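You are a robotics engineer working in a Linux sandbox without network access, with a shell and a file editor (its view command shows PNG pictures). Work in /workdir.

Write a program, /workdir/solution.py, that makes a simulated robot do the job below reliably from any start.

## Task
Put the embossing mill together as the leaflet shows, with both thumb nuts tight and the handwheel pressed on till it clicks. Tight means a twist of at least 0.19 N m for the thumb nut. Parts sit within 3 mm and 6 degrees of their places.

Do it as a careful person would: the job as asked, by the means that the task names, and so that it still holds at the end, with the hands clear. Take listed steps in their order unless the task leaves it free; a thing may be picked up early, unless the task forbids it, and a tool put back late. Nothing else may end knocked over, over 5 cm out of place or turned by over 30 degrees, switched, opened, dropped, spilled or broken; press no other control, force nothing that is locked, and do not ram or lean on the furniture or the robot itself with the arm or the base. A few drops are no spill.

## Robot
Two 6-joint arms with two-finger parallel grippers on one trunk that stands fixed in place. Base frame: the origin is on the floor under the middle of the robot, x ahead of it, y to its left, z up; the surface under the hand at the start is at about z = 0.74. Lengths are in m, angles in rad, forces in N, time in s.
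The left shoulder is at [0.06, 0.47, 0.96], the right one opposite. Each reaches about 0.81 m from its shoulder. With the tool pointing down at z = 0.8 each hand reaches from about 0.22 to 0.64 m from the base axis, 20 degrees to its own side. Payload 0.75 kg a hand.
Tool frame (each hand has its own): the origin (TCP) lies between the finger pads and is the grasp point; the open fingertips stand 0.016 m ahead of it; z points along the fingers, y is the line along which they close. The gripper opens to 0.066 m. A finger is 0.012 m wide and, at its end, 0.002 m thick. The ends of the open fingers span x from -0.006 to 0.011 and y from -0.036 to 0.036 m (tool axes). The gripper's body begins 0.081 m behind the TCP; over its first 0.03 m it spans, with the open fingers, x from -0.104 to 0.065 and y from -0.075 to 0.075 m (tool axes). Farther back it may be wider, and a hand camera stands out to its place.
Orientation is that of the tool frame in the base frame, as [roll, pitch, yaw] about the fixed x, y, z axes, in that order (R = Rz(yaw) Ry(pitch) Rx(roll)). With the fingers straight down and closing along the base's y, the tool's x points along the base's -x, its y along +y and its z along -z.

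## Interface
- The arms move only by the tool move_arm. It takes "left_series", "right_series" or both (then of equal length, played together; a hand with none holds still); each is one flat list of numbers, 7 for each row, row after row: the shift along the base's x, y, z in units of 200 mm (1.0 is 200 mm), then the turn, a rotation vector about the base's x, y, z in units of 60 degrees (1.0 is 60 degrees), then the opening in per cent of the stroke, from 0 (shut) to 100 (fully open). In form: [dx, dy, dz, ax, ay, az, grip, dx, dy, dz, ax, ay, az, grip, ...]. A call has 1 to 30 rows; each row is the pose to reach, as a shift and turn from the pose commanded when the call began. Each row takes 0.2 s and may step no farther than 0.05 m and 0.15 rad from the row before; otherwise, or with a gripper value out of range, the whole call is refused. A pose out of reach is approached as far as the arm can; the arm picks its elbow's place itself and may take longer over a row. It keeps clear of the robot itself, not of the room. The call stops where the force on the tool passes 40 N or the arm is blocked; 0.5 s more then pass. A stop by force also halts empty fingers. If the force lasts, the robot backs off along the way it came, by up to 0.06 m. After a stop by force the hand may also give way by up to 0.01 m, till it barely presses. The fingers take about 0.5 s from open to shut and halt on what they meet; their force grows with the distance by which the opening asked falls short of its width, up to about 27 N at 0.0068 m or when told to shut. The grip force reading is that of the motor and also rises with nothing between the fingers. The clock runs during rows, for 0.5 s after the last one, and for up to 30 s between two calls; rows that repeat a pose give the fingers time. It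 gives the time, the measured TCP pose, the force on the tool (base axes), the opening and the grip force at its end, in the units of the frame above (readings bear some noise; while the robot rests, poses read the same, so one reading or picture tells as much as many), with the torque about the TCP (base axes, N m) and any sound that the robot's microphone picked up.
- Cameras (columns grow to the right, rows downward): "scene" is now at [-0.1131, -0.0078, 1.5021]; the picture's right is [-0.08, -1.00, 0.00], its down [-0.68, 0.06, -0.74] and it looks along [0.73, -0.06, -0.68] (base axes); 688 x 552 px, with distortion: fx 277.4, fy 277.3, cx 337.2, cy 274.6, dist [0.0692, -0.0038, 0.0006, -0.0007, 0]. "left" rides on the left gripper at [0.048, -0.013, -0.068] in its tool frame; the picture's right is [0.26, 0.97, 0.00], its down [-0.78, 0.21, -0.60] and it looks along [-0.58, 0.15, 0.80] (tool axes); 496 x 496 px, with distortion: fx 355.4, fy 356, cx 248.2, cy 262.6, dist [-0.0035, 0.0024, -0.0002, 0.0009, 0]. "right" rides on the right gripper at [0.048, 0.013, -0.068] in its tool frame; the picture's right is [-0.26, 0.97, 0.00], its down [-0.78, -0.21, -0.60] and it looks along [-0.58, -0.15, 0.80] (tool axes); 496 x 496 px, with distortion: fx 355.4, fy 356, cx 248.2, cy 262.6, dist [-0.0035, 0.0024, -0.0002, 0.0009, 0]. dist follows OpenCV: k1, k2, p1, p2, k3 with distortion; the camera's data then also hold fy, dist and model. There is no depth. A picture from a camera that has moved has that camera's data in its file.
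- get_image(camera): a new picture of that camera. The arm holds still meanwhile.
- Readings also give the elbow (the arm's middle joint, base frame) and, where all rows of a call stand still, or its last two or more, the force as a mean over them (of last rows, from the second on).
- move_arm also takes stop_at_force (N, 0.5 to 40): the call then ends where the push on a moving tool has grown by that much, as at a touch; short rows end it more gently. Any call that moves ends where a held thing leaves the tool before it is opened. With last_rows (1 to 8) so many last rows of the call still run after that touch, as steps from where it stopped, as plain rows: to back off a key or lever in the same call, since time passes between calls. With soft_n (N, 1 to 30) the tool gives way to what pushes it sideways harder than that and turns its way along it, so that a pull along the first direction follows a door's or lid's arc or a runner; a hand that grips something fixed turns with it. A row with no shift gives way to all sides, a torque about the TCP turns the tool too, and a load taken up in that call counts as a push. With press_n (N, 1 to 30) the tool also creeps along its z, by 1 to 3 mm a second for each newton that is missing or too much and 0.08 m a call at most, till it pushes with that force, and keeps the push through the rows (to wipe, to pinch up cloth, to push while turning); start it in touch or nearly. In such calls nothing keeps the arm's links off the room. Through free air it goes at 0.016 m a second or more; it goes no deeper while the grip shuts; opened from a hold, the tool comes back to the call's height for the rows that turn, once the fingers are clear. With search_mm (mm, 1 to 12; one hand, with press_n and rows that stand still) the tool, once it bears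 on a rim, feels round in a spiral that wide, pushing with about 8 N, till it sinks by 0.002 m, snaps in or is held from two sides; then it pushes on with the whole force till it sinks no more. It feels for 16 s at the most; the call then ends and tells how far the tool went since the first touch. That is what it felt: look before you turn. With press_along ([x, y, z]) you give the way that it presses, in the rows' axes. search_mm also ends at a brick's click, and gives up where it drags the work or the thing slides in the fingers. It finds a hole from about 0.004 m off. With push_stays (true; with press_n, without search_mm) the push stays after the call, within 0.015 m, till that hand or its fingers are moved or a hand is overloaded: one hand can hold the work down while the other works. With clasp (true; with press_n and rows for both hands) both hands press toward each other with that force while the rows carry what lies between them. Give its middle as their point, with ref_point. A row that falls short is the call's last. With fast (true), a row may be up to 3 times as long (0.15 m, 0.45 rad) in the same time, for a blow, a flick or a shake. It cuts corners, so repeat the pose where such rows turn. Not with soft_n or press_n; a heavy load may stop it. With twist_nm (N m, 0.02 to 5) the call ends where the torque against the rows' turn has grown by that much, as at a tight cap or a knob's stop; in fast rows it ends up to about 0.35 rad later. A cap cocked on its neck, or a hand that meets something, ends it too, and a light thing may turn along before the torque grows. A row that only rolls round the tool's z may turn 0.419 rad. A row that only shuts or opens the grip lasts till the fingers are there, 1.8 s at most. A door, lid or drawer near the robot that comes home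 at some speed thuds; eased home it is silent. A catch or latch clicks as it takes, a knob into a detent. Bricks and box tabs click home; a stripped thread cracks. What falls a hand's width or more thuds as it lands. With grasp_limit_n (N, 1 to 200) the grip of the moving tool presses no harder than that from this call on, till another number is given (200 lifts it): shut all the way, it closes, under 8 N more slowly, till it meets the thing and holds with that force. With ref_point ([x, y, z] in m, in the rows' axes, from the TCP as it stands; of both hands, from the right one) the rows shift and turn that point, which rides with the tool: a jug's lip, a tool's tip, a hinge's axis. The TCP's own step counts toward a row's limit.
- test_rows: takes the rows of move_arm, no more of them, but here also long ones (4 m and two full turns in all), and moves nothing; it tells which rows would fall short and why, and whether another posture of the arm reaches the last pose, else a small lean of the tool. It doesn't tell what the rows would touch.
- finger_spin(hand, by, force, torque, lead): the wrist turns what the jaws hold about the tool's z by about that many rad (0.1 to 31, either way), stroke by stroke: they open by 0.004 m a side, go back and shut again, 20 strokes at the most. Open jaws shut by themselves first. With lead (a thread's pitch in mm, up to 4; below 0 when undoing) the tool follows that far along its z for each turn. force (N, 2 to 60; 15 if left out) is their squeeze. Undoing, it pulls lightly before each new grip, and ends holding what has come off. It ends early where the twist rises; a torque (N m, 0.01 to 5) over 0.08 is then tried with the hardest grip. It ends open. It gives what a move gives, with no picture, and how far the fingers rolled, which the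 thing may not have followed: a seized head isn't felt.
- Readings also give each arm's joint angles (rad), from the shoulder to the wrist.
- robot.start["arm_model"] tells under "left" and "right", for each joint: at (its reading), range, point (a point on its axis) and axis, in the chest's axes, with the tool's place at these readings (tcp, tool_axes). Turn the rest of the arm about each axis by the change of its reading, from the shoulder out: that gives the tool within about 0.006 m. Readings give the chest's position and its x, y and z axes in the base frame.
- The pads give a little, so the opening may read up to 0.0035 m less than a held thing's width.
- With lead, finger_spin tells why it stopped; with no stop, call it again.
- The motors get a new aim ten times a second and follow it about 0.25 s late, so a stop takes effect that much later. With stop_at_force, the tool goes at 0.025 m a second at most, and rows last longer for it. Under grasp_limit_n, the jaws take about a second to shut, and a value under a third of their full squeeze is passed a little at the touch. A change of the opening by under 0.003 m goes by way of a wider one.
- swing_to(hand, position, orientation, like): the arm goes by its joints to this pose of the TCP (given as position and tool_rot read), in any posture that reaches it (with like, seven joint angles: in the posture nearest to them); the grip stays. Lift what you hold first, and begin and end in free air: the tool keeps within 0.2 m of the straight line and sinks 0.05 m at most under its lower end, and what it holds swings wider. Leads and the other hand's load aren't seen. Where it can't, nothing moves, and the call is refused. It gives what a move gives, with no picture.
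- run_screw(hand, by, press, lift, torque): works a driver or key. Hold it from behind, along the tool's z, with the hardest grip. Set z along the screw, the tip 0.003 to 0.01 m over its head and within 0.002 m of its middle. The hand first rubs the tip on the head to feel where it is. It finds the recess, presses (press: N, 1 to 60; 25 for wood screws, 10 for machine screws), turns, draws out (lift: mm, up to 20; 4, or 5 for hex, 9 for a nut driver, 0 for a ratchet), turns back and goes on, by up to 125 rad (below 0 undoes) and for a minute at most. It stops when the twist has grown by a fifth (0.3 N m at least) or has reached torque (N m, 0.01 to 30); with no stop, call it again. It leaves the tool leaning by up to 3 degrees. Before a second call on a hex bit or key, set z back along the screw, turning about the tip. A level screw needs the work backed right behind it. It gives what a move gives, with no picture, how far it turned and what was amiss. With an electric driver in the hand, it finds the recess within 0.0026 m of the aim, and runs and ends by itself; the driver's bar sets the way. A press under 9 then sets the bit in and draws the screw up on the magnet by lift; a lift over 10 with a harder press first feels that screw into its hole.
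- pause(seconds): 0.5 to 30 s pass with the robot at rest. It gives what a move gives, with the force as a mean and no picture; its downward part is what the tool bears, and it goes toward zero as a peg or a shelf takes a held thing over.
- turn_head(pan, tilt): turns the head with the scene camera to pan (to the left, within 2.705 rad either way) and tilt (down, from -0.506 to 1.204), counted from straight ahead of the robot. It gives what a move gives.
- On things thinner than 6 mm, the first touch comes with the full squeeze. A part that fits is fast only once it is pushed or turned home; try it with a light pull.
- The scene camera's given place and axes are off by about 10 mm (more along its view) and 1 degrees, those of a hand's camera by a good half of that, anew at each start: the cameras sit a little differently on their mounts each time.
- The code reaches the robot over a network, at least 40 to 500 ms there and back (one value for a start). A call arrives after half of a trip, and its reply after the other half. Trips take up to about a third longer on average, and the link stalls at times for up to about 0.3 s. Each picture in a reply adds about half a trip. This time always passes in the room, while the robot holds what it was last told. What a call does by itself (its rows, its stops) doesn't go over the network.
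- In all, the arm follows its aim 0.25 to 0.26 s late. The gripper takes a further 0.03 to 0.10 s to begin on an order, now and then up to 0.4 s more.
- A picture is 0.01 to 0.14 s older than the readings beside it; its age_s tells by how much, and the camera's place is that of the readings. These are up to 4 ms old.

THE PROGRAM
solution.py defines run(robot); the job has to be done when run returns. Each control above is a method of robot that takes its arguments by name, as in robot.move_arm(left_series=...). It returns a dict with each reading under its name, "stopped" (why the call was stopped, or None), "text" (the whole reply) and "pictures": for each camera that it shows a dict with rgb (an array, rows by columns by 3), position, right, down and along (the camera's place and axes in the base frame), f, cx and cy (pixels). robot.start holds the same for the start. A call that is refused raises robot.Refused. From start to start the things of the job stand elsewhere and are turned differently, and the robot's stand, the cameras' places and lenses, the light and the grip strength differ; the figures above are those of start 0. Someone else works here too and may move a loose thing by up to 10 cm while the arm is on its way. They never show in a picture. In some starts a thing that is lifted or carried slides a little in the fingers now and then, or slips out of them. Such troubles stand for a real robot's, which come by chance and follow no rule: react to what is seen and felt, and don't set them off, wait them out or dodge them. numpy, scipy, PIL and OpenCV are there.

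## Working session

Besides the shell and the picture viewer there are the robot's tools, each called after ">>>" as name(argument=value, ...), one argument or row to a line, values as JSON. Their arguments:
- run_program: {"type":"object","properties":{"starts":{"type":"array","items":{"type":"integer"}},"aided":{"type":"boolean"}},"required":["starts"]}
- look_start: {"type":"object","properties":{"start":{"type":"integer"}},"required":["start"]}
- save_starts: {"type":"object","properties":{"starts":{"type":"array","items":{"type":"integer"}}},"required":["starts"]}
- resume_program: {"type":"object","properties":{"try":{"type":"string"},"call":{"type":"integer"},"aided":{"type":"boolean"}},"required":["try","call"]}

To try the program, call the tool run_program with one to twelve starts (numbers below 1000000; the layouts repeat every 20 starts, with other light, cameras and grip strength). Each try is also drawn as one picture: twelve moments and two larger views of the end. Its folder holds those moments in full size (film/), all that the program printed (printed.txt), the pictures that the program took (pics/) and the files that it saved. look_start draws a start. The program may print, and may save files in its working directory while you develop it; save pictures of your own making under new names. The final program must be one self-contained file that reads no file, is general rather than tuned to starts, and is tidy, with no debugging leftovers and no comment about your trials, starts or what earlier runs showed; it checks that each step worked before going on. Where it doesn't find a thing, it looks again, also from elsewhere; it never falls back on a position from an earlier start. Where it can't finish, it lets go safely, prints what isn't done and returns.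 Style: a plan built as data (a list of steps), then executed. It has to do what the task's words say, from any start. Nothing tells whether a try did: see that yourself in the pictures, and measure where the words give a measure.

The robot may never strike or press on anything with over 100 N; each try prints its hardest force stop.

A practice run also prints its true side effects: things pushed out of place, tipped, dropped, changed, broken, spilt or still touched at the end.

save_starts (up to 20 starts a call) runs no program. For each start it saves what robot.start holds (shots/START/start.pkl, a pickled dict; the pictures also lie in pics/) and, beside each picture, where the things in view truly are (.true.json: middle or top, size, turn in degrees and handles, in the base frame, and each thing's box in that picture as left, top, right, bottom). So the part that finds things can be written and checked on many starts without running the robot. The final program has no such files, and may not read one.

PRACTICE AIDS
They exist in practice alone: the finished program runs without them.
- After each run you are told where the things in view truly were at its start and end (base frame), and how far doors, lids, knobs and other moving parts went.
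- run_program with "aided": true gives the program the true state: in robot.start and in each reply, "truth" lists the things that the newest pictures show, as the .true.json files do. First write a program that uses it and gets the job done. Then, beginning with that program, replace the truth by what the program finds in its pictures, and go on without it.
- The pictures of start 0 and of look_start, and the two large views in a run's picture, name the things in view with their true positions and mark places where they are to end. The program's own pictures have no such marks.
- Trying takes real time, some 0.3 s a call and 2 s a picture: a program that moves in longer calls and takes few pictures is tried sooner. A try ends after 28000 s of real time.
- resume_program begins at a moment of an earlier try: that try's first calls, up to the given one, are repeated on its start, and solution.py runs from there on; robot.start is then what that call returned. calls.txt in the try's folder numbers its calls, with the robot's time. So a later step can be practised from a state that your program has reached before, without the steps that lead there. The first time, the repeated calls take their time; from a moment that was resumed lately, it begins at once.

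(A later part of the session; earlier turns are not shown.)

```bash
cd /workdir; ls; wc -l src/*.py; cat mk.py; cat src/a_geometry.py src/b_solids.py src/c_models.py
```

```text
base.py
bb.pkl
col.pkl
debug.py
dev.py
e1.py
ed.py
ex1.py
fr.pkl
kin0.py
lg.sh
mk.py
mont.py
mount.pkl
pics
pm.py
runs
shots
solution.py
src
start0
t.py
t2.py
t3.py
t4.py
t5.py
tab.py
v.py
   92 src/a_geometry.py
  134 src/b_solids.py
  201 src/c_models.py
  216 src/d_fitting.py
  109 src/e_finding.py
  240 src/f_arm.py
  110 src/g_planning.py
  224 src/h_job.py
  379 src/i_skills.py
   62 src/j_plan.py
 1767 total
# usage: mk.py final | mk.py [steps like 0-9,12] [run first] [exp.py]
import sys,glob,pickle,zlib,base64
src=''.join(open(f).read() for f in sorted(glob.glob('/workdir/src/*.py')))
a=sys.argv[1:]
if a[:1]!=['final']:
    exp=a.pop() if a and a[-1].endswith('.py') else None
    todo=[i for r in (a[0] if a else '0-99').split(',') for i in range(int(r.split('-')[0]),int(r.split('-')[-1])+1)]; saved=None
    if len(a)>1:
        d=glob.glob(f'/workdir/runs/{a[1]}*')[0]; s=pickle.load(open(d+'/dbg.pkl','rb'))['states'][int(a[2])]
        saved=base64.b64encode(zlib.compress(pickle.dumps(s))).decode(); print('resume',d,'call',s['calls'])
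    if exp: src+=open('/workdir/'+exp).read()+f'\nPLAN[{todo[-1]}].action=experiment\n'
    src+=open('/workdir/debug.py').read()+f'\nRESUME={(todo,saved)!r}\n'
compile(src,'s','exec'); open('/workdir/solution.py','w').write(src)
"""Puts the embossing mill together with two arms and their hand cameras.

All lengths are in mm, poses are 4x4 matrices.  Parts are found by fitting small
solid models to the edges in the pictures; every move near a part is steered by
such a fit.
"""
from collections import Counter
from dataclasses import dataclass, field, replace
from functools import cache
from itertools import combinations

import cv2
import numpy as np
from scipy.optimize import least_squares
from scipy.spatial.transform import Rotation

# ---------------------------------------------------------------- geometry

EX, EY, EZ = np.eye(3)


def unit(v):
    v = np.asarray(v, float)
    return v / (np.linalg.norm(v, axis=-1, keepdims=True) + 1e-12)


def rotation(vector):
    return Rotation.from_rotvec(vector).as_matrix()


def rotvec(matrix):
    return Rotation.from_matrix(matrix[:3, :3]).as_rotvec()


def pose(position=(0, 0, 0), axes=np.eye(3)):
    T = np.eye(4)
    T[:3, :3], T[:3, 3] = axes, position
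    return T


def shift(x=0.0, y=0.0, z=0.0):
    return pose((x, y, z))


def turn(axis, degrees):
    return pose(axes=rotation(np.radians(degrees) * np.asarray(axis, float)))


def inv(T):
    return pose(-T[:3, :3].T @ T[:3, 3], T[:3, :3].T)


def apply(T, points):
    return np.asarray(points, float) @ T[:3, :3].T + T[:3, 3]


def nudged(T, twist):
    """T shifted by twist[:3] and turned about its own origin by twist[3:]."""
    return pose(T[:3, 3] + twist[:3], rotation(twist[3:]) @ T[:3, :3])


def difference(A, B):
    """The twist that takes B to A."""
    return np.r_[A[:3, 3] - B[:3, 3], rotvec(A[:3, :3] @ B[:3, :3].T)]


def angle(a, b):
    return float(np.degrees(np.arccos(np.clip(unit(a) @ unit(b), -1, 1))))


def heading(T):
    return float(np.degrees(np.arctan2(T[1, 0], T[0, 0])))


def wrapped(degrees, period=360.0):
    return (degrees + period / 2) % period - period / 2


def spread(mm, degrees, axes=np.eye(3)):
    """Covariance of a twist, from standard deviations along and about the given axes."""
    sd = np.r_[np.broadcast_to(mm, 3), np.radians(np.broadcast_to(degrees, 3))]
    B = np.kron(np.eye(2), axes[:3, :3]) * sd
    return B @ B.T


def carried(cov, origin, point):
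    """Covariance of a twist about origin, as a twist about another point."""
    A = np.eye(6)
    A[:3, 3:] = np.cross(np.eye(3), np.asarray(point) - origin).T
    return A @ cov @ A.T


# ---------------------------------------------------------------- solid models

class Shape:
    """A union of convex solids, with points along its edges."""

    SIDES = 18

    def __init__(self, spacing=1.5):
        self.spacing = spacing
        self.solids, self.stuff, self.corners = [], [], []
        self.edges, self.cones = [], []

    def _solid(self, low, high, stuff):
        low, high = np.array(low, float), np.array(high, float)
        points = np.r_[low, high]
        faces = [low, high] + [np.array([low[i - 1], low[i], high[i], high[i - 1]]) for i in range(len(low))]
        planes = []
        for face in faces:
            middle = face.mean(0)
            normal = unit(np.cross(face - middle, np.roll(face, -1, 0) - middle).sum(0))
            normal *= np.sign(normal @ (middle - points.mean(0)))
            planes.append(np.r_[normal, (points @ normal).max()])
        self.solids.append(np.array(planes + [planes[0]] * (self.SIDES + 2 - len(planes))))
        self.stuff.append(stuff)
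        self.corners.append(points)

    def line(self, a, b):
        a, b = np.array(a, float), np.array(b, float)
        count = max(1, round(np.linalg.norm(b - a) / self.spacing - 0.3))
        along = (np.arange(count)[:, None] + 0.8) / (count + 0.6)
        self.edges.append(np.c_[a + along * (b - a), np.tile(unit(b - a), (count, 1)), np.zeros(count)])

    def circle(self, centre, axis, radius, mark=False):
        """A round edge; a mark is one that needs no crease in the solids, like the rim of a hole."""
        count = max(10, round(2 * np.pi * radius / self.spacing))
        out = self._ring(axis, count)
        self.edges.append(np.c_[np.array(centre) + radius * out, np.cross(axis, out), np.full(count, mark)])

    @staticmethod
    def _ring(axis, count):
        u = np.roll(axis, 1)
        phase = np.arange(count)[:, None] * 2 * np.pi / count
        return np.cos(phase) * u + np.sin(phase) * np.cross(axis, u)

    def loft(self, low, high, stuff, edges=True):
        self._solid(low, high, stuff)
        for i in range(len(low) if edges else 0):
            self.line(low[i - 1], low[i])
            self.line(high[i - 1], high[i])
            self.line(low[i], high[i])

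    def box(self, x, y, z, stuff, top=None, edges=True):
        """A box over the given spans; top gives other x and y spans for its upper face."""
        def face(x, y, z):
            return [(x[0], y[0], z), (x[1], y[0], z), (x[1], y[1], z), (x[0], y[1], z)]
        self.loft(face(x, y, z[0]), face(*(top or (x, y)), z[1]), stuff, edges)

    def lathe(self, origin, axis, profile, stuff):
        """A turned body; the profile lists (place along the axis, radius)."""
        ring = self._ring(axis, self.SIDES)
        for (s0, r0), (s1, r1) in zip(profile, profile[1:]):
            if s0 != s1:
                a, b = origin + s0 * axis, origin + s1 * axis
                self._solid(a + r0 * ring, b + r1 * ring, stuff)
                self.cones.append((a, b, r0, r1))
        for s, r in profile:
            self.circle(origin + s * axis, axis, r)

    def done(self):
        self.planes = np.array(self.solids, np.float32)
        self.stuff = np.array(self.stuff)
        self.middles = np.array([(c.min(0) + c.max(0)) / 2 for c in self.corners])
        self.radii = np.array([np.linalg.norm(c - m, axis=1).max() for c, m in zip(self.corners, self.middles)])
        self.edges = np.concatenate(self.edges or [np.zeros((0, 7))])
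        return self

    def carrying(self, bodies):
        """This shape with other (shape, pose) pairs on it, which hide its edges and add none."""
        s = Shape()
        s.edges, s.cones = [self.edges], self.cones
        for shape, T in [(self, np.eye(4))] + bodies:
            for corners, stuff in zip(shape.corners, shape.stuff):
                s._solid(*np.split(apply(T, corners), 2), stuff)
        return s.done()

    def outline(self, eye):
        """Edge points, their tangents and marks, with the outlines of round solids seen from eye."""
        found = [self.edges]
        for a, b, r0, r1 in self.cones:
            length, axis = np.linalg.norm(b - a), unit(b - a)
            height = (eye - a) @ axis
            across = eye - a - height * axis
            cos = np.clip((r0 + (r1 - r0) * height / length) / (np.linalg.norm(across) + 1e-9), -1, 1)
            count = max(1, round(length / self.spacing - 0.3))
            along = (np.arange(count)[:, None] + 0.8) / (count + 0.6)
            for side in (-1, 1):
                out = cos * unit(across) + side * np.sqrt(1 - cos * cos) * np.cross(axis, unit(across))
                start, end = a + r0 * out, b + r1 * out
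                found.append(np.c_[start + along * (end - start), np.tile(unit(end - start), (count, 1)),
                                   np.zeros(count)])
        found = np.concatenate(found)
        return found[:, :3], found[:, 3:6], found[:, 6] > 0

    def cast(self, eye, rays):
        """For unit rays from eye: distance, stuff and surface normal of the first hit."""
        distance, stuff, normal = np.full(len(rays), np.inf), np.zeros(len(rays), int), np.zeros((len(rays), 3))
        to = self.middles - eye
        ray, solid = np.nonzero((to * to).sum(1) - (rays @ to.T) ** 2 < self.radii ** 2)
        planes = self.planes[solid]
        rate = np.einsum('npk,nk->np', planes[..., :3], rays[ray].astype(np.float32)) + 1e-12
        t = (self.planes[..., 3] - self.planes[..., :3] @ eye.astype(np.float32))[solid] / rate
        entering = np.where(rate < 0, t, -np.inf)
        enter = entering.max(1, initial=-np.inf)
        hit = np.nonzero((enter > 0) & (enter < np.where(rate > 0, t, np.inf).min(1, initial=np.inf)))[0]
        hit = hit[np.argsort(-enter[hit])]
        distance[ray[hit]], stuff[ray[hit]] = enter[hit], self.stuff[solid[hit]]
        normal[ray[hit]] = planes[hit, entering[hit].argmax(1), :3]
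        return distance, stuff, normal

    def depth(self, points):
        """How far points lie inside the shape; outside it is negative."""
        return (self.planes[..., 3, None] - self.planes[..., :3] @ points.T.astype(np.float32)).min(1).max(0)


def cast(bodies, eye, rays):
    """The first hits among (shape, pose) pairs."""
    distance, stuff, normal = np.full(len(rays), np.inf), np.zeros(len(rays), int), np.zeros((len(rays), 3))
    for shape, T in bodies:
        d, s, n = shape.cast(apply(inv(T), eye), rays @ T[:3, :3])
        nearer = d < distance
        distance[nearer], stuff[nearer], normal[nearer] = d[nearer], s[nearer], n[nearer] @ T[:3, :3].T
    return distance, stuff, normal


# ---------------------------------------------------------------- the mill and the hand

GREEN, STEEL, BRONZE, BLACK, BRASS, WHITE, RED, FINGER, GUARD = range(1, 10)
SIGNS = (-1, 1)
TABLE = 740.0           # height of the work surface
HOUSING, POST, POST_TOP, STUD_TOP = 55.0, 22.0, 96.0, 116.0     # x of the housings, y of studs and dowels
PILLAR = (17.0, 50.0)


def frame_shape():
    """The frame: x runs along the rollers to the handwheel's side, the studs stand at +y."""
    s = Shape(2.5)
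    s.box((-74.3, 74.3), (-85.1, 85.1), (2.8, 13.9), GREEN)
    for sx in SIGNS:
        x = sx * HOUSING
        xs = (x - 6.95, x + 6.95)
        s.box(xs, (-32, 32), (13.9, 35), GREEN)
        for sy in SIGNS:
            s.box(xs, (sy * 5.4, sy * 32), (35, 45), GREEN)
            s.box(xs, (sy * 10.4, sy * 32), (45, 93), GREEN)
            s.box(xs, (sy * 10.4, sy * 32), (93, POST_TOP), GREEN, top=(xs, (sy * 12.3, sy * 32)))
            pillar = np.array([sx * PILLAR[0], sy * PILLAR[1], 0])
            s.lathe(pillar, EZ, [(13.9, 8.1), (48, 8.1)], GREEN)
            s.lathe(pillar, EZ, [(48, 2.9), (52, 2.9), (54, 1.6)], STEEL)
        s.lathe(np.array([x, -POST, 0]), EZ, [(POST_TOP, 2.9), (102.5, 2.9), (105, 1.6)], STEEL)
        s.lathe(np.array([x, POST, 0]), EZ, [(POST_TOP, 2.9), (115, 2.9), (STUD_TOP, 2.2)], STEEL)
    return s.done()


def slider_shape(height, stuff):
    """The four flanges with which a bearing or a block rides on its housing."""
    s = Shape()
    for sx in SIGNS:
        for sy in SIGNS:
            xs, ys = (sx * 7.35, sx * 10.25), (sy * 7.6, sy * 14.95)
            s.box(xs, ys, (3, height), stuff)
            s.box((sx * 9, sx * 10.25), ys, (0, 3), stuff, top=(xs, ys))
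    return s


def bearing_shape():
    s, xs = slider_shape(27, BRONZE), (-7.35, 7.35)
    s.box(xs, (-9.95, 9.95), (0, 22), BRONZE)
    for sy in SIGNS:
        s.box(xs, (sy * 5.3, sy * 9.95), (22, 25), BRONZE)
        s.box(xs, (sy * 5.3, sy * 9.95), (25, 27), BRONZE, top=(xs, (sy * 7, sy * 9.95)))
    return s.done()


def block_shape():
    s, xs = slider_shape(23.2, BLACK), (-7.35, 7.35)
    s.box(xs, (-9.95, 9.95), (5.3, 23.2), BLACK)
    for sy in SIGNS:
        s.box(xs, (sy * 5.3, sy * 9.95), (1, 5.3), BLACK)
    return s.done()


def plate_shape(x, y, corner, holes, radius, stuff):
    s = Shape()
    rim = [(x, y - corner), (x - corner, y), (corner - x, y), (-x, y - corner)]
    rim += [(-a, -b) for a, b in rim]
    s.loft([(a, b, 0) for a, b in rim], [(a, b, 8) for a, b in rim], stuff)
    for a, b in holes:
        for z in (0, 8):
            s.circle((a, b, z), EZ, radius, mark=True)
    return s.done()


def nut_shape():
    s = Shape(1.2)
    s.lathe(np.zeros(3), EZ, [(0, 7), (4, 7), (4, 12.1), (15, 12.1)], BRASS)
    for z in (0, 15):
        s.circle((0, 0, z), EZ, 3.2, mark=True)
    return s.done()


def roller_shape(stuff, long_end):
    s = Shape(1.5)
    s.lathe(np.zeros(3), EX, [(-42.5, 15.93), (42.5, 15.93)], stuff)
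    collar, short = [(42.5, 7), (46, 7), (47, 6), (47, 5)], [(63.4, 5), (64, 4.4)]
    s.lathe(np.zeros(3), -EX, collar + short, STEEL)
    s.lathe(np.zeros(3), EX, collar + ([(68, 5), (68, 4), (81.2, 4), (84, 2.5)] if long_end else short), STEEL)
    return s.done()


def wheel_shape():
    """The handwheel: its hub's face is at x = 0."""
    s = Shape()
    s.lathe(np.zeros(3), EX, [(0, 9.55), (5.2, 9.55), (5.2, 25.85), (21.4, 25.85)], RED)
    s.circle((0, 0, 0), EX, 4.1, mark=True)
    return s.done()


@cache
def finger_shape(width, margin=0.0):
    """Both fingers at an opening, in the tool frame; with a margin they only serve to mask the view."""
    s = Shape(1.5)
    for side in SIGNS:
        def section(z, x0, x1, y0, y1):
            ys = side * (width / 2 + y0 - margin), side * (width / 2 + y1 + margin)
            return np.array([(x0 - margin, ys[0], z), (x1 + margin, ys[0], z),
                             (x1 + margin, ys[1], z), (x0 - margin, ys[1], z)])
        tip, waist = section(16 + margin, -1.6, 8.4, 0.15, 1.85), section(-35, -19.5, 18.7, 4.95, 23.75)
        knuckle, root = section(-45, -23, 26, 5.5, 26), section(-81, -23, 20, 8, 27)
        s.loft(tip, waist, GUARD if margin else FINGER, edges=False)
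        s.loft(waist, knuckle, GUARD, edges=False)
        s.loft(knuckle, root, GUARD, edges=False)
        for i in range(4):
            s.line(tip[i - 1], tip[i])
            s.line(tip[i], tip[i] + 0.85 * (waist[i] - tip[i]))
    return s.done()


@cache
def hand_shape(width):
    """The whole hand, for keeping it clear of things."""
    s, fingers = Shape(4.0), finger_shape(width)
    for corners in fingers.corners:
        s.loft(corners[:4], corners[4:], GUARD)
    s.box((-26, 26), (-75, 75), (-112, -81), GUARD)
    s.box((-60, 30), (-40, 40), (-200, -108), GUARD)
    s.box((-104, -56), (-23, 23), (-140, -86), GUARD)
    s.box((26, 65), (-25, 25), (-90, -65), GUARD)
    return s.done()


@dataclass(eq=False)
class Kind:
    """A kind of part.  Its origin is at the middle of its foot, or on its axis."""
    name: str
    shape: Shape
    stuff: int
    twins: list                 # turns that leave the part looking and working the same
    rests: list                 # the ways in which it can lie on a level surface
    grips: list = ()            # (tool pose in the part's frame, opening when shut on it, cost)
    axis: np.ndarray = None     # the axis of a round part
    holes: np.ndarray = None    # the line from one hole of a plate to the other

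    def __post_init__(self):
        self.corners = np.concatenate(self.shape.corners)
        self.body = [c for c, stuff in zip(self.shape.corners, self.shape.stuff) if stuff == self.stuff]
        body = np.concatenate(self.body)
        self.middle = (body.min(0) + body.max(0)) / 2

    def foot(self, T):
        return apply(T, self.corners)[:, 2].min()

    def nearest(self, T, wanted):
        """Of the poses that mean the same as T, the one that is turned most like wanted."""
        best = max((T @ twin for twin in self.twins), key=lambda U: np.trace(U[:3, :3].T @ wanted[:3, :3]))
        if self.axis is not None:
            best = best @ turn(self.axis, np.degrees(rotvec(inv(best) @ wanted) @ self.axis))
        return best


def grip(point, closing, lean=0.0, depth=0.0):
    """The tool coming from above, with a point of the part between the fingertips, depth behind their ends."""
    down = pose(axes=np.array([np.cross(closing, -EZ), closing, -EZ]).T)
    return shift(*point) @ down @ turn(EY, lean) @ shift(-3.4, 0, depth - 16)


def about(point, axis, degrees):
    return shift(*point) @ turn(axis, degrees) @ shift(*-np.array(point))


SAME = np.eye(4)
HALF_TURN = [SAME, turn(EZ, 180)]
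SPINS = range(0, 360, 10)
ON_ANY_FACE = [SAME, turn(EX, 90), turn(EY, 90), turn(EX, 180)]
LEANS = (0, -10, 10, -20, 20, -30, 30)


def slider_grips(z):
    return [(grip((0, y, z), EX, lean), 20.2, abs(lean) / 10 + (y > 0)) for y in (-11.3, 11.3) for lean in LEANS]


def roller_grips():
    return [(grip((x, 0, 0), side * EY, lean, 4), 30.8, abs(lean) / 15 + abs(x) / 3)
            for x in (0, -8, 8) for side in SIGNS for lean in (0, -10, 10, -15, 15, -30, 30)]


FRAME = Kind('mill frame', frame_shape(), GREEN, [SAME], [SAME])
RUBBER_ROLLER = Kind('rubber roller', roller_shape(BLACK, False), BLACK,
                     [turn(EX, a) @ half for a in SPINS for half in HALF_TURN], [SAME], roller_grips(), axis=EX)
BRASS_ROLLER = Kind('brass roller', roller_shape(BRASS, True), BRASS,
                    [turn(EX, a) for a in SPINS], [SAME], roller_grips(), axis=EX)
BEARING = Kind('bronze bearing', bearing_shape(), BRONZE, HALF_TURN, ON_ANY_FACE, slider_grips(18))
BLOCK = Kind('pressure block', block_shape(), BLACK, HALF_TURN, ON_ANY_FACE, slider_grips(16))
BAR = Kind('clamp bar', plate_shape(7.9, 32, 2, [(0, -POST), (0, POST)], 3.25, STEEL), STEEL, HALF_TURN, [SAME],
           [(grip((0, 0, 2.5), EX, lean), 15.5, abs(lean) / 10) for lean in LEANS], holes=2 * POST * EY)
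NUT = Kind('thumb nut', nut_shape(), BRASS, [turn(EZ, a) for a in SPINS], [SAME],
           [(grip((0, 3.4, 5), EX, lean), 23.5, abs(lean) / 10) for lean in (0, -10, 10, -20, 20, -30, 30, -40, 40)],
           axis=EZ)
FEED_TABLE = Kind('feed table', plate_shape(29, 28, 1.6, [(-PILLAR[0], 0), (PILLAR[0], 0)], 3.1, WHITE), WHITE,
                  HALF_TURN, [SAME], [(grip((0, y, 2.5), EX, lean), 57.7, abs(lean) / 10 + abs(y) / 10)
                                      for y in (0, -7, 7, -14, 14) for lean in LEANS], holes=2 * PILLAR[0] * EX)
WHEEL = Kind('handwheel', wheel_shape(), RED, [turn(EX, a) for a in SPINS], [SAME, turn(EY, 90), turn(EY, -90)],
             [(grip((13.3, 0, 0), side * EY, lean, 7), 50.3, abs(lean) / 15) for side in SIGNS for lean in LEANS],
             axis=EX)
```

```bash
cd /workdir; cat src/d_fitting.py src/e_finding.py
```

```text
# ---------------------------------------------------------------- fitting models to pictures

@dataclass
class Fit:
    pose: np.ndarray
    cov: np.ndarray
    score: float        # share of the expected edges that the picture shows
    count: int          # number of expected edge points


class Picture:
    """One picture, with its camera's pose and the solids that ride in front of the camera."""

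    BINS = 8

    def __init__(self, data, camera=None, fingers=(), white=None):
        self.rgb = np.asarray(data['rgb'])
        self.size = np.array(self.rgb.shape[1::-1])
        self.focal = np.array([data['f'], data.get('fy', data['f'])])
        self.centre = np.array([data['cx'], data['cy']])
        self.dist = np.array(data.get('dist', np.zeros(5)), float)
        self.camera = self.reported(data) if camera is None else camera
        self.fingers, self.white = list(fingers), white
        self.smooth = cv2.GaussianBlur(self.rgb.astype(np.float32), (0, 0), 0.9)
        mixed = self.smooth @ np.array([[0.4, 1.5, 0], [0.4, -1.5, 1.2], [0.2, 0, -1.2]], np.float32)
        self.dx, self.dy = (cv2.Sobel(mixed, -1, a, 1 - a, scale=0.125) for a in (1, 0))
        self.level = 1.2 + 0.022 * cv2.GaussianBlur(mixed[..., 0], (0, 0), 3)
        self._maps = {}

    @staticmethod
    def reported(data):
        axes = np.array([data['right'], data['down'], data['along']]).T
        return pose(np.array(data['position']) * 1000, Rotation.from_matrix(axes).as_matrix())

    @property
    def eye(self):
        return self.camera[:3, 3]

    def project(self, points):
        c = apply(inv(self.camera), points)
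        x, y = np.moveaxis(np.clip(c[..., :2] / np.maximum(c[..., 2:], 1e-3), -3, 3), -1, 0)
        k1, k2, p1, p2, k3 = self.dist
        r = x * x + y * y
        radial = 1 + np.minimum(r, 4) * (k1 + np.minimum(r, 4) * (k2 + r * k3))
        return self.centre + self.focal * np.stack([x * radial + 2 * p1 * x * y + p2 * (r + 2 * x * x),
                                                    y * radial + 2 * p2 * x * y + p1 * (r + 2 * y * y)], -1)

    def rays(self, pixels):
        flat = ((np.array(pixels, float).reshape(-1, 1, 2) - self.centre) / self.focal)
        flat = cv2.undistortPoints(flat, np.eye(3), self.dist)[:, 0]
        return unit(np.c_[flat, np.ones(len(flat))] @ self.camera[:3, :3].T)

    def on_plane(self, pixels, z):
        rays = self.rays(pixels)
        return self.eye + rays * (z - self.eye[2]) / np.minimum(rays[:, 2:], -1e-3)

    def inside(self, pixels, margin=3):
        return ((pixels > margin) & (pixels < self.size - 1 - margin)).all(-1)

    @staticmethod
    def sample(image, pixels):
        pixels = np.asarray(pixels, np.float32)
        return cv2.remap(image, pixels[..., 0], pixels[..., 1], cv2.INTER_LINEAR, borderMode=cv2.BORDER_REPLICATE)

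    def edge_maps(self, blur):
        """For each edge direction, how near each pixel is to such an edge."""
        if blur not in self._maps:
            xx, xy, yy = ((a * b).sum(-1) for a, b in ((self.dx, self.dx), (self.dx, self.dy), (self.dy, self.dy)))
            disc = cv2.getStructuringElement(cv2.MORPH_ELLIPSE, (2 * (blur // 2) + 1,) * 2)
            maps = []
            for phase in np.arange(self.BINS) * np.pi / self.BINS:
                c, s = np.cos(phase), np.sin(phase)
                across = c * c * xx + 2 * c * s * xy + s * s * yy
                strength = np.maximum(across - 3 * (xx + yy - across), 0).astype(np.float32)
                near = cv2.GaussianBlur(cv2.dilate(strength / (strength + self.level ** 2), disc), (0, 0), blur / 2)
                near -= 0.5 * cv2.blur(near, (4 * blur + 5,) * 2)
                near[[0, -1], :] = near[:, [0, -1]] = 0.15
                maps.append(near)
            self._maps[blur] = np.array(maps)
        return self._maps[blur]


class Edges:
    """The edge points of a shape that a picture should show."""

    def __init__(self, picture, shape, T, others=(), limit=700):
        self.picture = picture
        points, tangents, marks = shape.outline(apply(inv(T), picture.eye))
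        world = apply(T, points)
        pixels = picture.project(world)
        along = picture.project(world + 0.1 * tangents @ T[:3, :3].T) - pixels
        distance = np.linalg.norm(world - picture.eye, axis=1)
        density = np.linalg.norm(along, axis=1) * 10 * distance / picture.focal[0]
        keep = np.nonzero(picture.inside(pixels) & (density > 0.25) & (distance > 20))[0]
        keep = keep[np.linspace(0, len(keep) - 1, min(len(keep), 3 * limit)).astype(int)]
        self.points, self.tangents, self.weight = points[:0], tangents[:0], np.zeros(0)
        if len(keep) == 0:
            return
        bodies = [(shape, T)] + list(others) + picture.fingers
        keep = keep[cast(bodies, picture.eye, picture.rays(pixels[keep]))[0] > distance[keep] - 1.0]
        if len(keep) == 0:
            return
        normals = unit(along[keep] @ [[0, 1], [-1, 0]])
        (d0, s0, n0), (d1, s1, n1) = (cast(bodies, picture.eye, picture.rays(pixels[keep] + k * normals))
                                      for k in (-1.6, 1.6))
        step = np.abs(np.minimum(d0, 1e4) - np.minimum(d1, 1e4))
        weight = np.select([marks[keep] | (s0 != s1), (n0 * n1).sum(1) < 0.8, step > 6], [1.0, 0.6, 0.3], 0.0)
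        weight *= (np.minimum(d0, d1) > distance[keep] - 15) & (s0 != GUARD) & (s1 != GUARD)
        self.index = keep[weight > 0]
        self.points, self.tangents = points[self.index], tangents[self.index]
        self.weight = (weight * np.minimum(density[keep], 1))[weight > 0]
        self.sides = np.c_[s0, s1][weight > 0]

    def linearise(self, T):
        """Pixels, normals in the picture, and how the pixels move with a twist of T."""
        project, arm = self.picture.project, self.points @ T[:3, :3].T
        world = arm + T[:3, 3]
        pixels = project(world)
        rate = np.stack([project(world + 0.05 * e) - pixels for e in np.eye(3)], -1) * 20
        normals = unit(np.einsum('nij,nj->ni', rate, self.tangents @ T[:3, :3].T) @ [[0, 1], [-1, 0]])
        return pixels, normals, np.concatenate([rate, np.cross(arm[:, None], rate)], -1)

    def match(self, pixels, normals, reach):
        """The offset of the likeliest edge along each normal, and how clear that edge is."""
        picture = self.picture
        offsets = np.arange(-np.ceil(2 * reach + 1), np.ceil(2 * reach + 1) + 0.1, 0.5)
        line = pixels[:, None] + offsets[:, None] * normals[:, None]
        tangents = (normals @ [[0, -1], [1, 0]])[:, None]
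        dx, dy = (sum(picture.sample(d, line + k * tangents) for k in (-1.5, 0, 1.5)) / 3
                  for d in (picture.dx, picture.dy))
        nx, ny = normals[:, 0, None, None], normals[:, 1, None, None]
        across, along = ((dx * nx + dy * ny) ** 2).sum(-1), ((dy * nx - dx * ny) ** 2).sum(-1)
        strength = np.maximum(across - 2 * along, 0)
        clear = strength / (strength + picture.sample(picture.level, pixels[:, None]) ** 2)
        peak = np.zeros_like(clear)
        peak[:, 1:-1] = (across[:, 1:-1] >= across[:, :-2]) & (across[:, 1:-1] > across[:, 2:])
        best = (peak * clear * strength ** 0.15 * np.exp(-0.5 * (offsets / reach) ** 2)).argmax(1)
        best, rows = np.clip(best, 1, len(offsets) - 2), np.arange(len(best))
        a, b, c = (np.sqrt(across[rows, best + k]) for k in (-1, 0, 1))
        between = np.clip(0.5 * (a - c) / np.minimum(a - 2 * b + c, -1e-6), -1, 1)
        return offsets[best] + 0.5 * between, (clear * peak)[rows, best]

    def refine(self, T, prior, information, reaches):
        """Robust least squares of the pose against the picture's edges and the prior."""
        for reach in reaches:
            pixels, normals, rate = self.linearise(T)
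            offset, clear = self.match(pixels, normals, reach)
            J = np.einsum('ni,nik->nk', normals, rate)
            step = np.zeros(6)
            for _ in range(3):
                agree = 1 / (1 + ((offset - J @ step) / (0.6 * reach)) ** 2) ** 2
                w = self.weight * clear * agree * 0.35
                H = information + J.T @ (J * w[:, None])
                step = np.linalg.solve(H, J.T @ (w * offset) + information @ difference(prior, T))
            T = nudged(T, step)
        shown = clear * np.exp(-0.5 * ((offset - J @ step) / 0.9) ** 2)
        return Fit(T, np.linalg.inv(H), float(shown @ self.weight / (self.weight.sum() + 8)), len(shown))

    def search(self, T, cov, keep=5):
        """Likely poses within the prior's spread, by a random search over blurred edge maps."""
        rng = np.random.default_rng(0)
        pixels, normals, rate = self.linearise(T)
        root = np.linalg.cholesky(cov)
        some = rng.choice(len(pixels), min(len(pixels), 220), replace=False, p=self.weight / self.weight.sum())
        pixels, normals, weight = pixels[some], normals[some], self.weight[some] / self.weight[some].sum()
        rate = (rate[some] @ root).reshape(-1, 6)
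        bins = np.round(np.arctan2(normals[:, 1], normals[:, 0]) * Picture.BINS / np.pi).astype(int) % Picture.BINS
        metric = rate.T @ rate / len(some)

        def rate_all(guesses, blur):
            at = (guesses @ rate.T).astype(np.float32).reshape(len(guesses), -1, 2) + (pixels + 0.5).astype(np.float32)
            at = np.clip(at.astype(np.int32), 0, self.picture.size - 1)
            return self.picture.edge_maps(blur)[bins, at[..., 1], at[..., 0]] @ weight - 0.004 * (guesses ** 2).sum(1)

        def best_apart(guesses, scores, count, gap):
            chosen = []
            while len(chosen) < count and np.isfinite(scores.max()):
                chosen.append(guesses[scores.argmax()])
                away = guesses - chosen[-1]
                scores = np.where(((away @ metric) * away).sum(1) < gap ** 2, -np.inf, scores)
            return np.array(chosen)

        guesses = rng.normal(size=(int(np.clip(12 * np.trace(metric), 300, 6000)), 6)) * 1.2
        guesses = best_apart(guesses, rate_all(guesses, 8), 4 * keep, 7)
        for blur, stride, count in ((8, 4.0, 3 * keep), (4, 2.5, 3 * keep), (4, 1.6, 2 * keep), (2, 1.2, keep)):
            steps = rng.normal(size=(len(guesses), 90, 6)) @ np.linalg.cholesky(
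                np.linalg.inv(metric / stride ** 2 + 2 * np.eye(6))).T
            guesses = np.r_[guesses, (guesses[:, None] + steps).reshape(-1, 6)]
            guesses = best_apart(guesses, rate_all(guesses, blur), count, blur + 1)
        return [nudged(T, root @ g) for g in guesses]


def fit(picture, shape, prior, cov, others=(), keep=5):
    """The pose of a shape in a picture, given a prior pose and its covariance."""
    edges = Edges(picture, shape, prior, others)
    if len(edges.points) < 15:
        return Fit(prior, cov, 0.0, len(edges.points))
    information = np.linalg.inv(cov)

    def merit(found):
        off = difference(found.pose, prior)
        return found.score - 0.003 * off @ information @ off

    fits = []
    for start in [prior] + edges.search(prior, cov, keep):
        fits.append(edges.refine(start, prior, information, (3, 2, 1.5, 1.2)))
    results = []
    for found in sorted(fits, key=merit)[-2:]:
        for reaches in ((2.5, 1.8, 1.3), (1.3, 1.0, 1.0)):
            edges = Edges(picture, shape, found.pose, others)
            found = (edges.refine(found.pose, prior, information, reaches) if len(edges.points) >= 15
                     else Fit(prior, cov, 0.0, len(edges.points)))
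        results.append(found)
    return max(results, key=merit)


# ---------------------------------------------------------------- finding things by colour

def silhouette(picture, solids, T):
    mask = np.zeros(picture.size[::-1], np.uint8)
    for corners in solids:
        pixels = picture.project(apply(T, corners))
        cv2.fillConvexPoly(mask, cv2.convexHull(np.round(pixels).astype(np.int32)), 1)
    return mask


def materials(picture):
    """The likely stuff at each pixel, and its brightness against the table's."""
    level = np.log((picture.smooth + 6) / (picture.white + 6))
    warm, yellow, light = level[..., 0] - level[..., 1], level[..., 1] - level[..., 2], level[..., 1]
    around = cv2.morphologyEx(light.astype(np.float32), cv2.MORPH_CLOSE, np.ones((61, 61)))
    dark = (light < -0.8) | (light < np.minimum(around - 0.4, -0.4))
    stuff = np.select([(warm < -0.13) & (np.abs(yellow) < 0.15) & (light < -0.2),
                       (warm > 0.42) & (yellow < 0.55 * warm),
                       (warm > 0.29) & (yellow > 0.38) & (warm > 0.48 * yellow),
                       (yellow > 0.44) & (warm > 0.1),
                       (np.abs(warm) < 0.15) & (np.abs(yellow) < 0.2) & dark,
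                       (np.abs(warm) < 0.1) & (np.abs(yellow) < 0.14)],
                      [GREEN, RED, BRONZE, BRASS, BLACK, WHITE], 0)
    for shape, T in picture.fingers:
        stuff[cv2.dilate(silhouette(picture, shape.corners, T), np.ones((5, 5))) > 0] = GUARD
    return stuff, light


def on_bench(point):
    return 190 < point[0] < 790 and abs(point[1]) < 560


def blob_guesses(picture, kind, stuff):
    """For each patch of the kind's colour, the lying poses whose outlines cover it best."""
    mask = np.isin(stuff, (BRONZE, BRASS) if kind.stuff in (BRONZE, BRASS) else kind.stuff)
    mask = cv2.morphologyEx(mask.astype(np.uint8), cv2.MORPH_CLOSE, np.ones((3, 3)))
    mask = cv2.morphologyEx(mask, cv2.MORPH_OPEN, np.ones((3, 3)))
    count, labels, stats, centres = cv2.connectedComponentsWithStats(mask)
    free = (stuff != GUARD).astype(np.uint8)

    def laid(axes, pixel):
        T = pose(axes=axes)
        height = apply(T, kind.middle)[2] - kind.foot(T)
        rise = -0.25 * height if kind.stuff == GREEN else 7
        return pose(picture.on_plane(pixel, TABLE + height + rise)[0] - axes @ kind.middle, axes)

    for label in range(1, count):
        blob, centre, area = (labels == label).astype(np.uint8), centres[label], stats[label, cv2.CC_STAT_AREA]
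        T = laid(np.eye(3), centre)
        if (area < 40 or not on_bench(T[:3, 3]) or (stuff[blob > 0] == kind.stuff).mean() < 0.3
                or not 0.3 < area / (silhouette(picture, kind.body, T).sum() + 1) < 2.2):
            continue
        rated = []
        for rest in kind.rests:
            tried = []
            for yaw in range(0, 360, 12):
                axes = (turn(EZ, yaw) @ rest)[:3, :3]
                if any(np.trace(kind.nearest(pose(axes=axes), U)[:3, :3].T @ U[:3, :3]) > 2.999 for U in tried):
                    continue
                tried.append(pose(axes=axes))
                drawn = cv2.moments(silhouette(picture, kind.body, laid(axes, centre)) & free, True)
                if drawn['m00']:
                    T = laid(axes, 2 * centre - np.array([drawn['m10'], drawn['m01']]) / drawn['m00'])
                    drawn = silhouette(picture, kind.body, T) & free
                    overlap = cv2.countNonZero(drawn & blob) / cv2.countNonZero(drawn | blob)
                    rated.append((overlap + 0.03 * (rest is SAME), T))
        guesses = []
        for overlap, T in sorted(rated, key=lambda r: -r[0]):
            apart = [np.linalg.norm(rotvec(inv(kind.nearest(T, U)) @ U)) for U in guesses]
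            if overlap > 0.45 and min(apart, default=1) > 0.35 and len(guesses) < 1 + len(kind.rests):
                guesses.append(T)
        yield guesses


def hole_guesses(picture, kind, stuff, light):
    """Poses of a plate, from pairs of dark spots in a grey surface that lie as far apart as its holes."""
    size = 2 * int(5.5 * picture.focal[0] / (picture.eye[2] - TABLE)) + 1
    spots = cv2.morphologyEx(light.astype(np.float32), cv2.MORPH_BLACKHAT,
                             cv2.getStructuringElement(cv2.MORPH_ELLIPSE, (size, size)))
    _, _, stats, centres = cv2.connectedComponentsWithStats((spots > 0.33).astype(np.uint8))
    grey = cv2.blur((stuff == WHITE).astype(np.float32), (size, size))
    holes = [picture.on_plane(c, TABLE + 18)[0] for c, (_, _, w, h, area) in zip(centres, stats)
             if max(w, h) < 1.3 * size and area > 0.03 * size ** 2 and grey[int(c[1]), int(c[0])] > 0.4]
    for a, b in combinations([hole for hole in holes if on_bench(hole)], 2):
        between = picture.project(a + np.linspace(0.25, 0.75, 7)[:, None] * (b - a)).astype(int)
        if (abs(np.linalg.norm(b - a) / np.linalg.norm(kind.holes) - 1) < 0.12
                and (stuff[between[:, 1], between[:, 0]] == WHITE).mean() > 0.6):
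            yaw = np.degrees(np.arctan2(*(b - a)[1::-1]) - np.arctan2(*kind.holes[1::-1]))
            yield [shift(*(a + b) / 2 - 8 * EZ) @ turn(EZ, yaw)]


def find(picture, kind, tilt=0.8, others=()):
    """All things of a kind that lie in view; tilt is how well the camera's own tilt is known."""
    stuff, light = materials(picture)
    groups = blob_guesses(picture, kind, stuff) if kind.holes is None else hole_guesses(picture, kind, stuff, light)
    found = []
    for guesses in groups:
        fits = []
        for T in guesses:
            middle = apply(T, kind.middle)
            slide = np.r_[(middle - picture.eye) / (middle[2] - picture.eye[2]), 0, 0, 0]
            cov = spread(3 + tilt, (tilt, tilt, 6)) + np.outer(slide, slide) * (6 + 2 * tilt) ** 2
            fits.append(fit(picture, kind.shape, T, carried(cov, middle, T[:3, 3]), others))
        best = max(fits, key=lambda f: f.score + 0.1 * (f.pose[2, 2] > 0.9), default=None)
        if best and best.score > 0.4 and abs(kind.foot(best.pose) - TABLE - 7) < 22 + 5 * tilt:
            found.append(best)
    return sorted(found, key=lambda f: -f.score)
```

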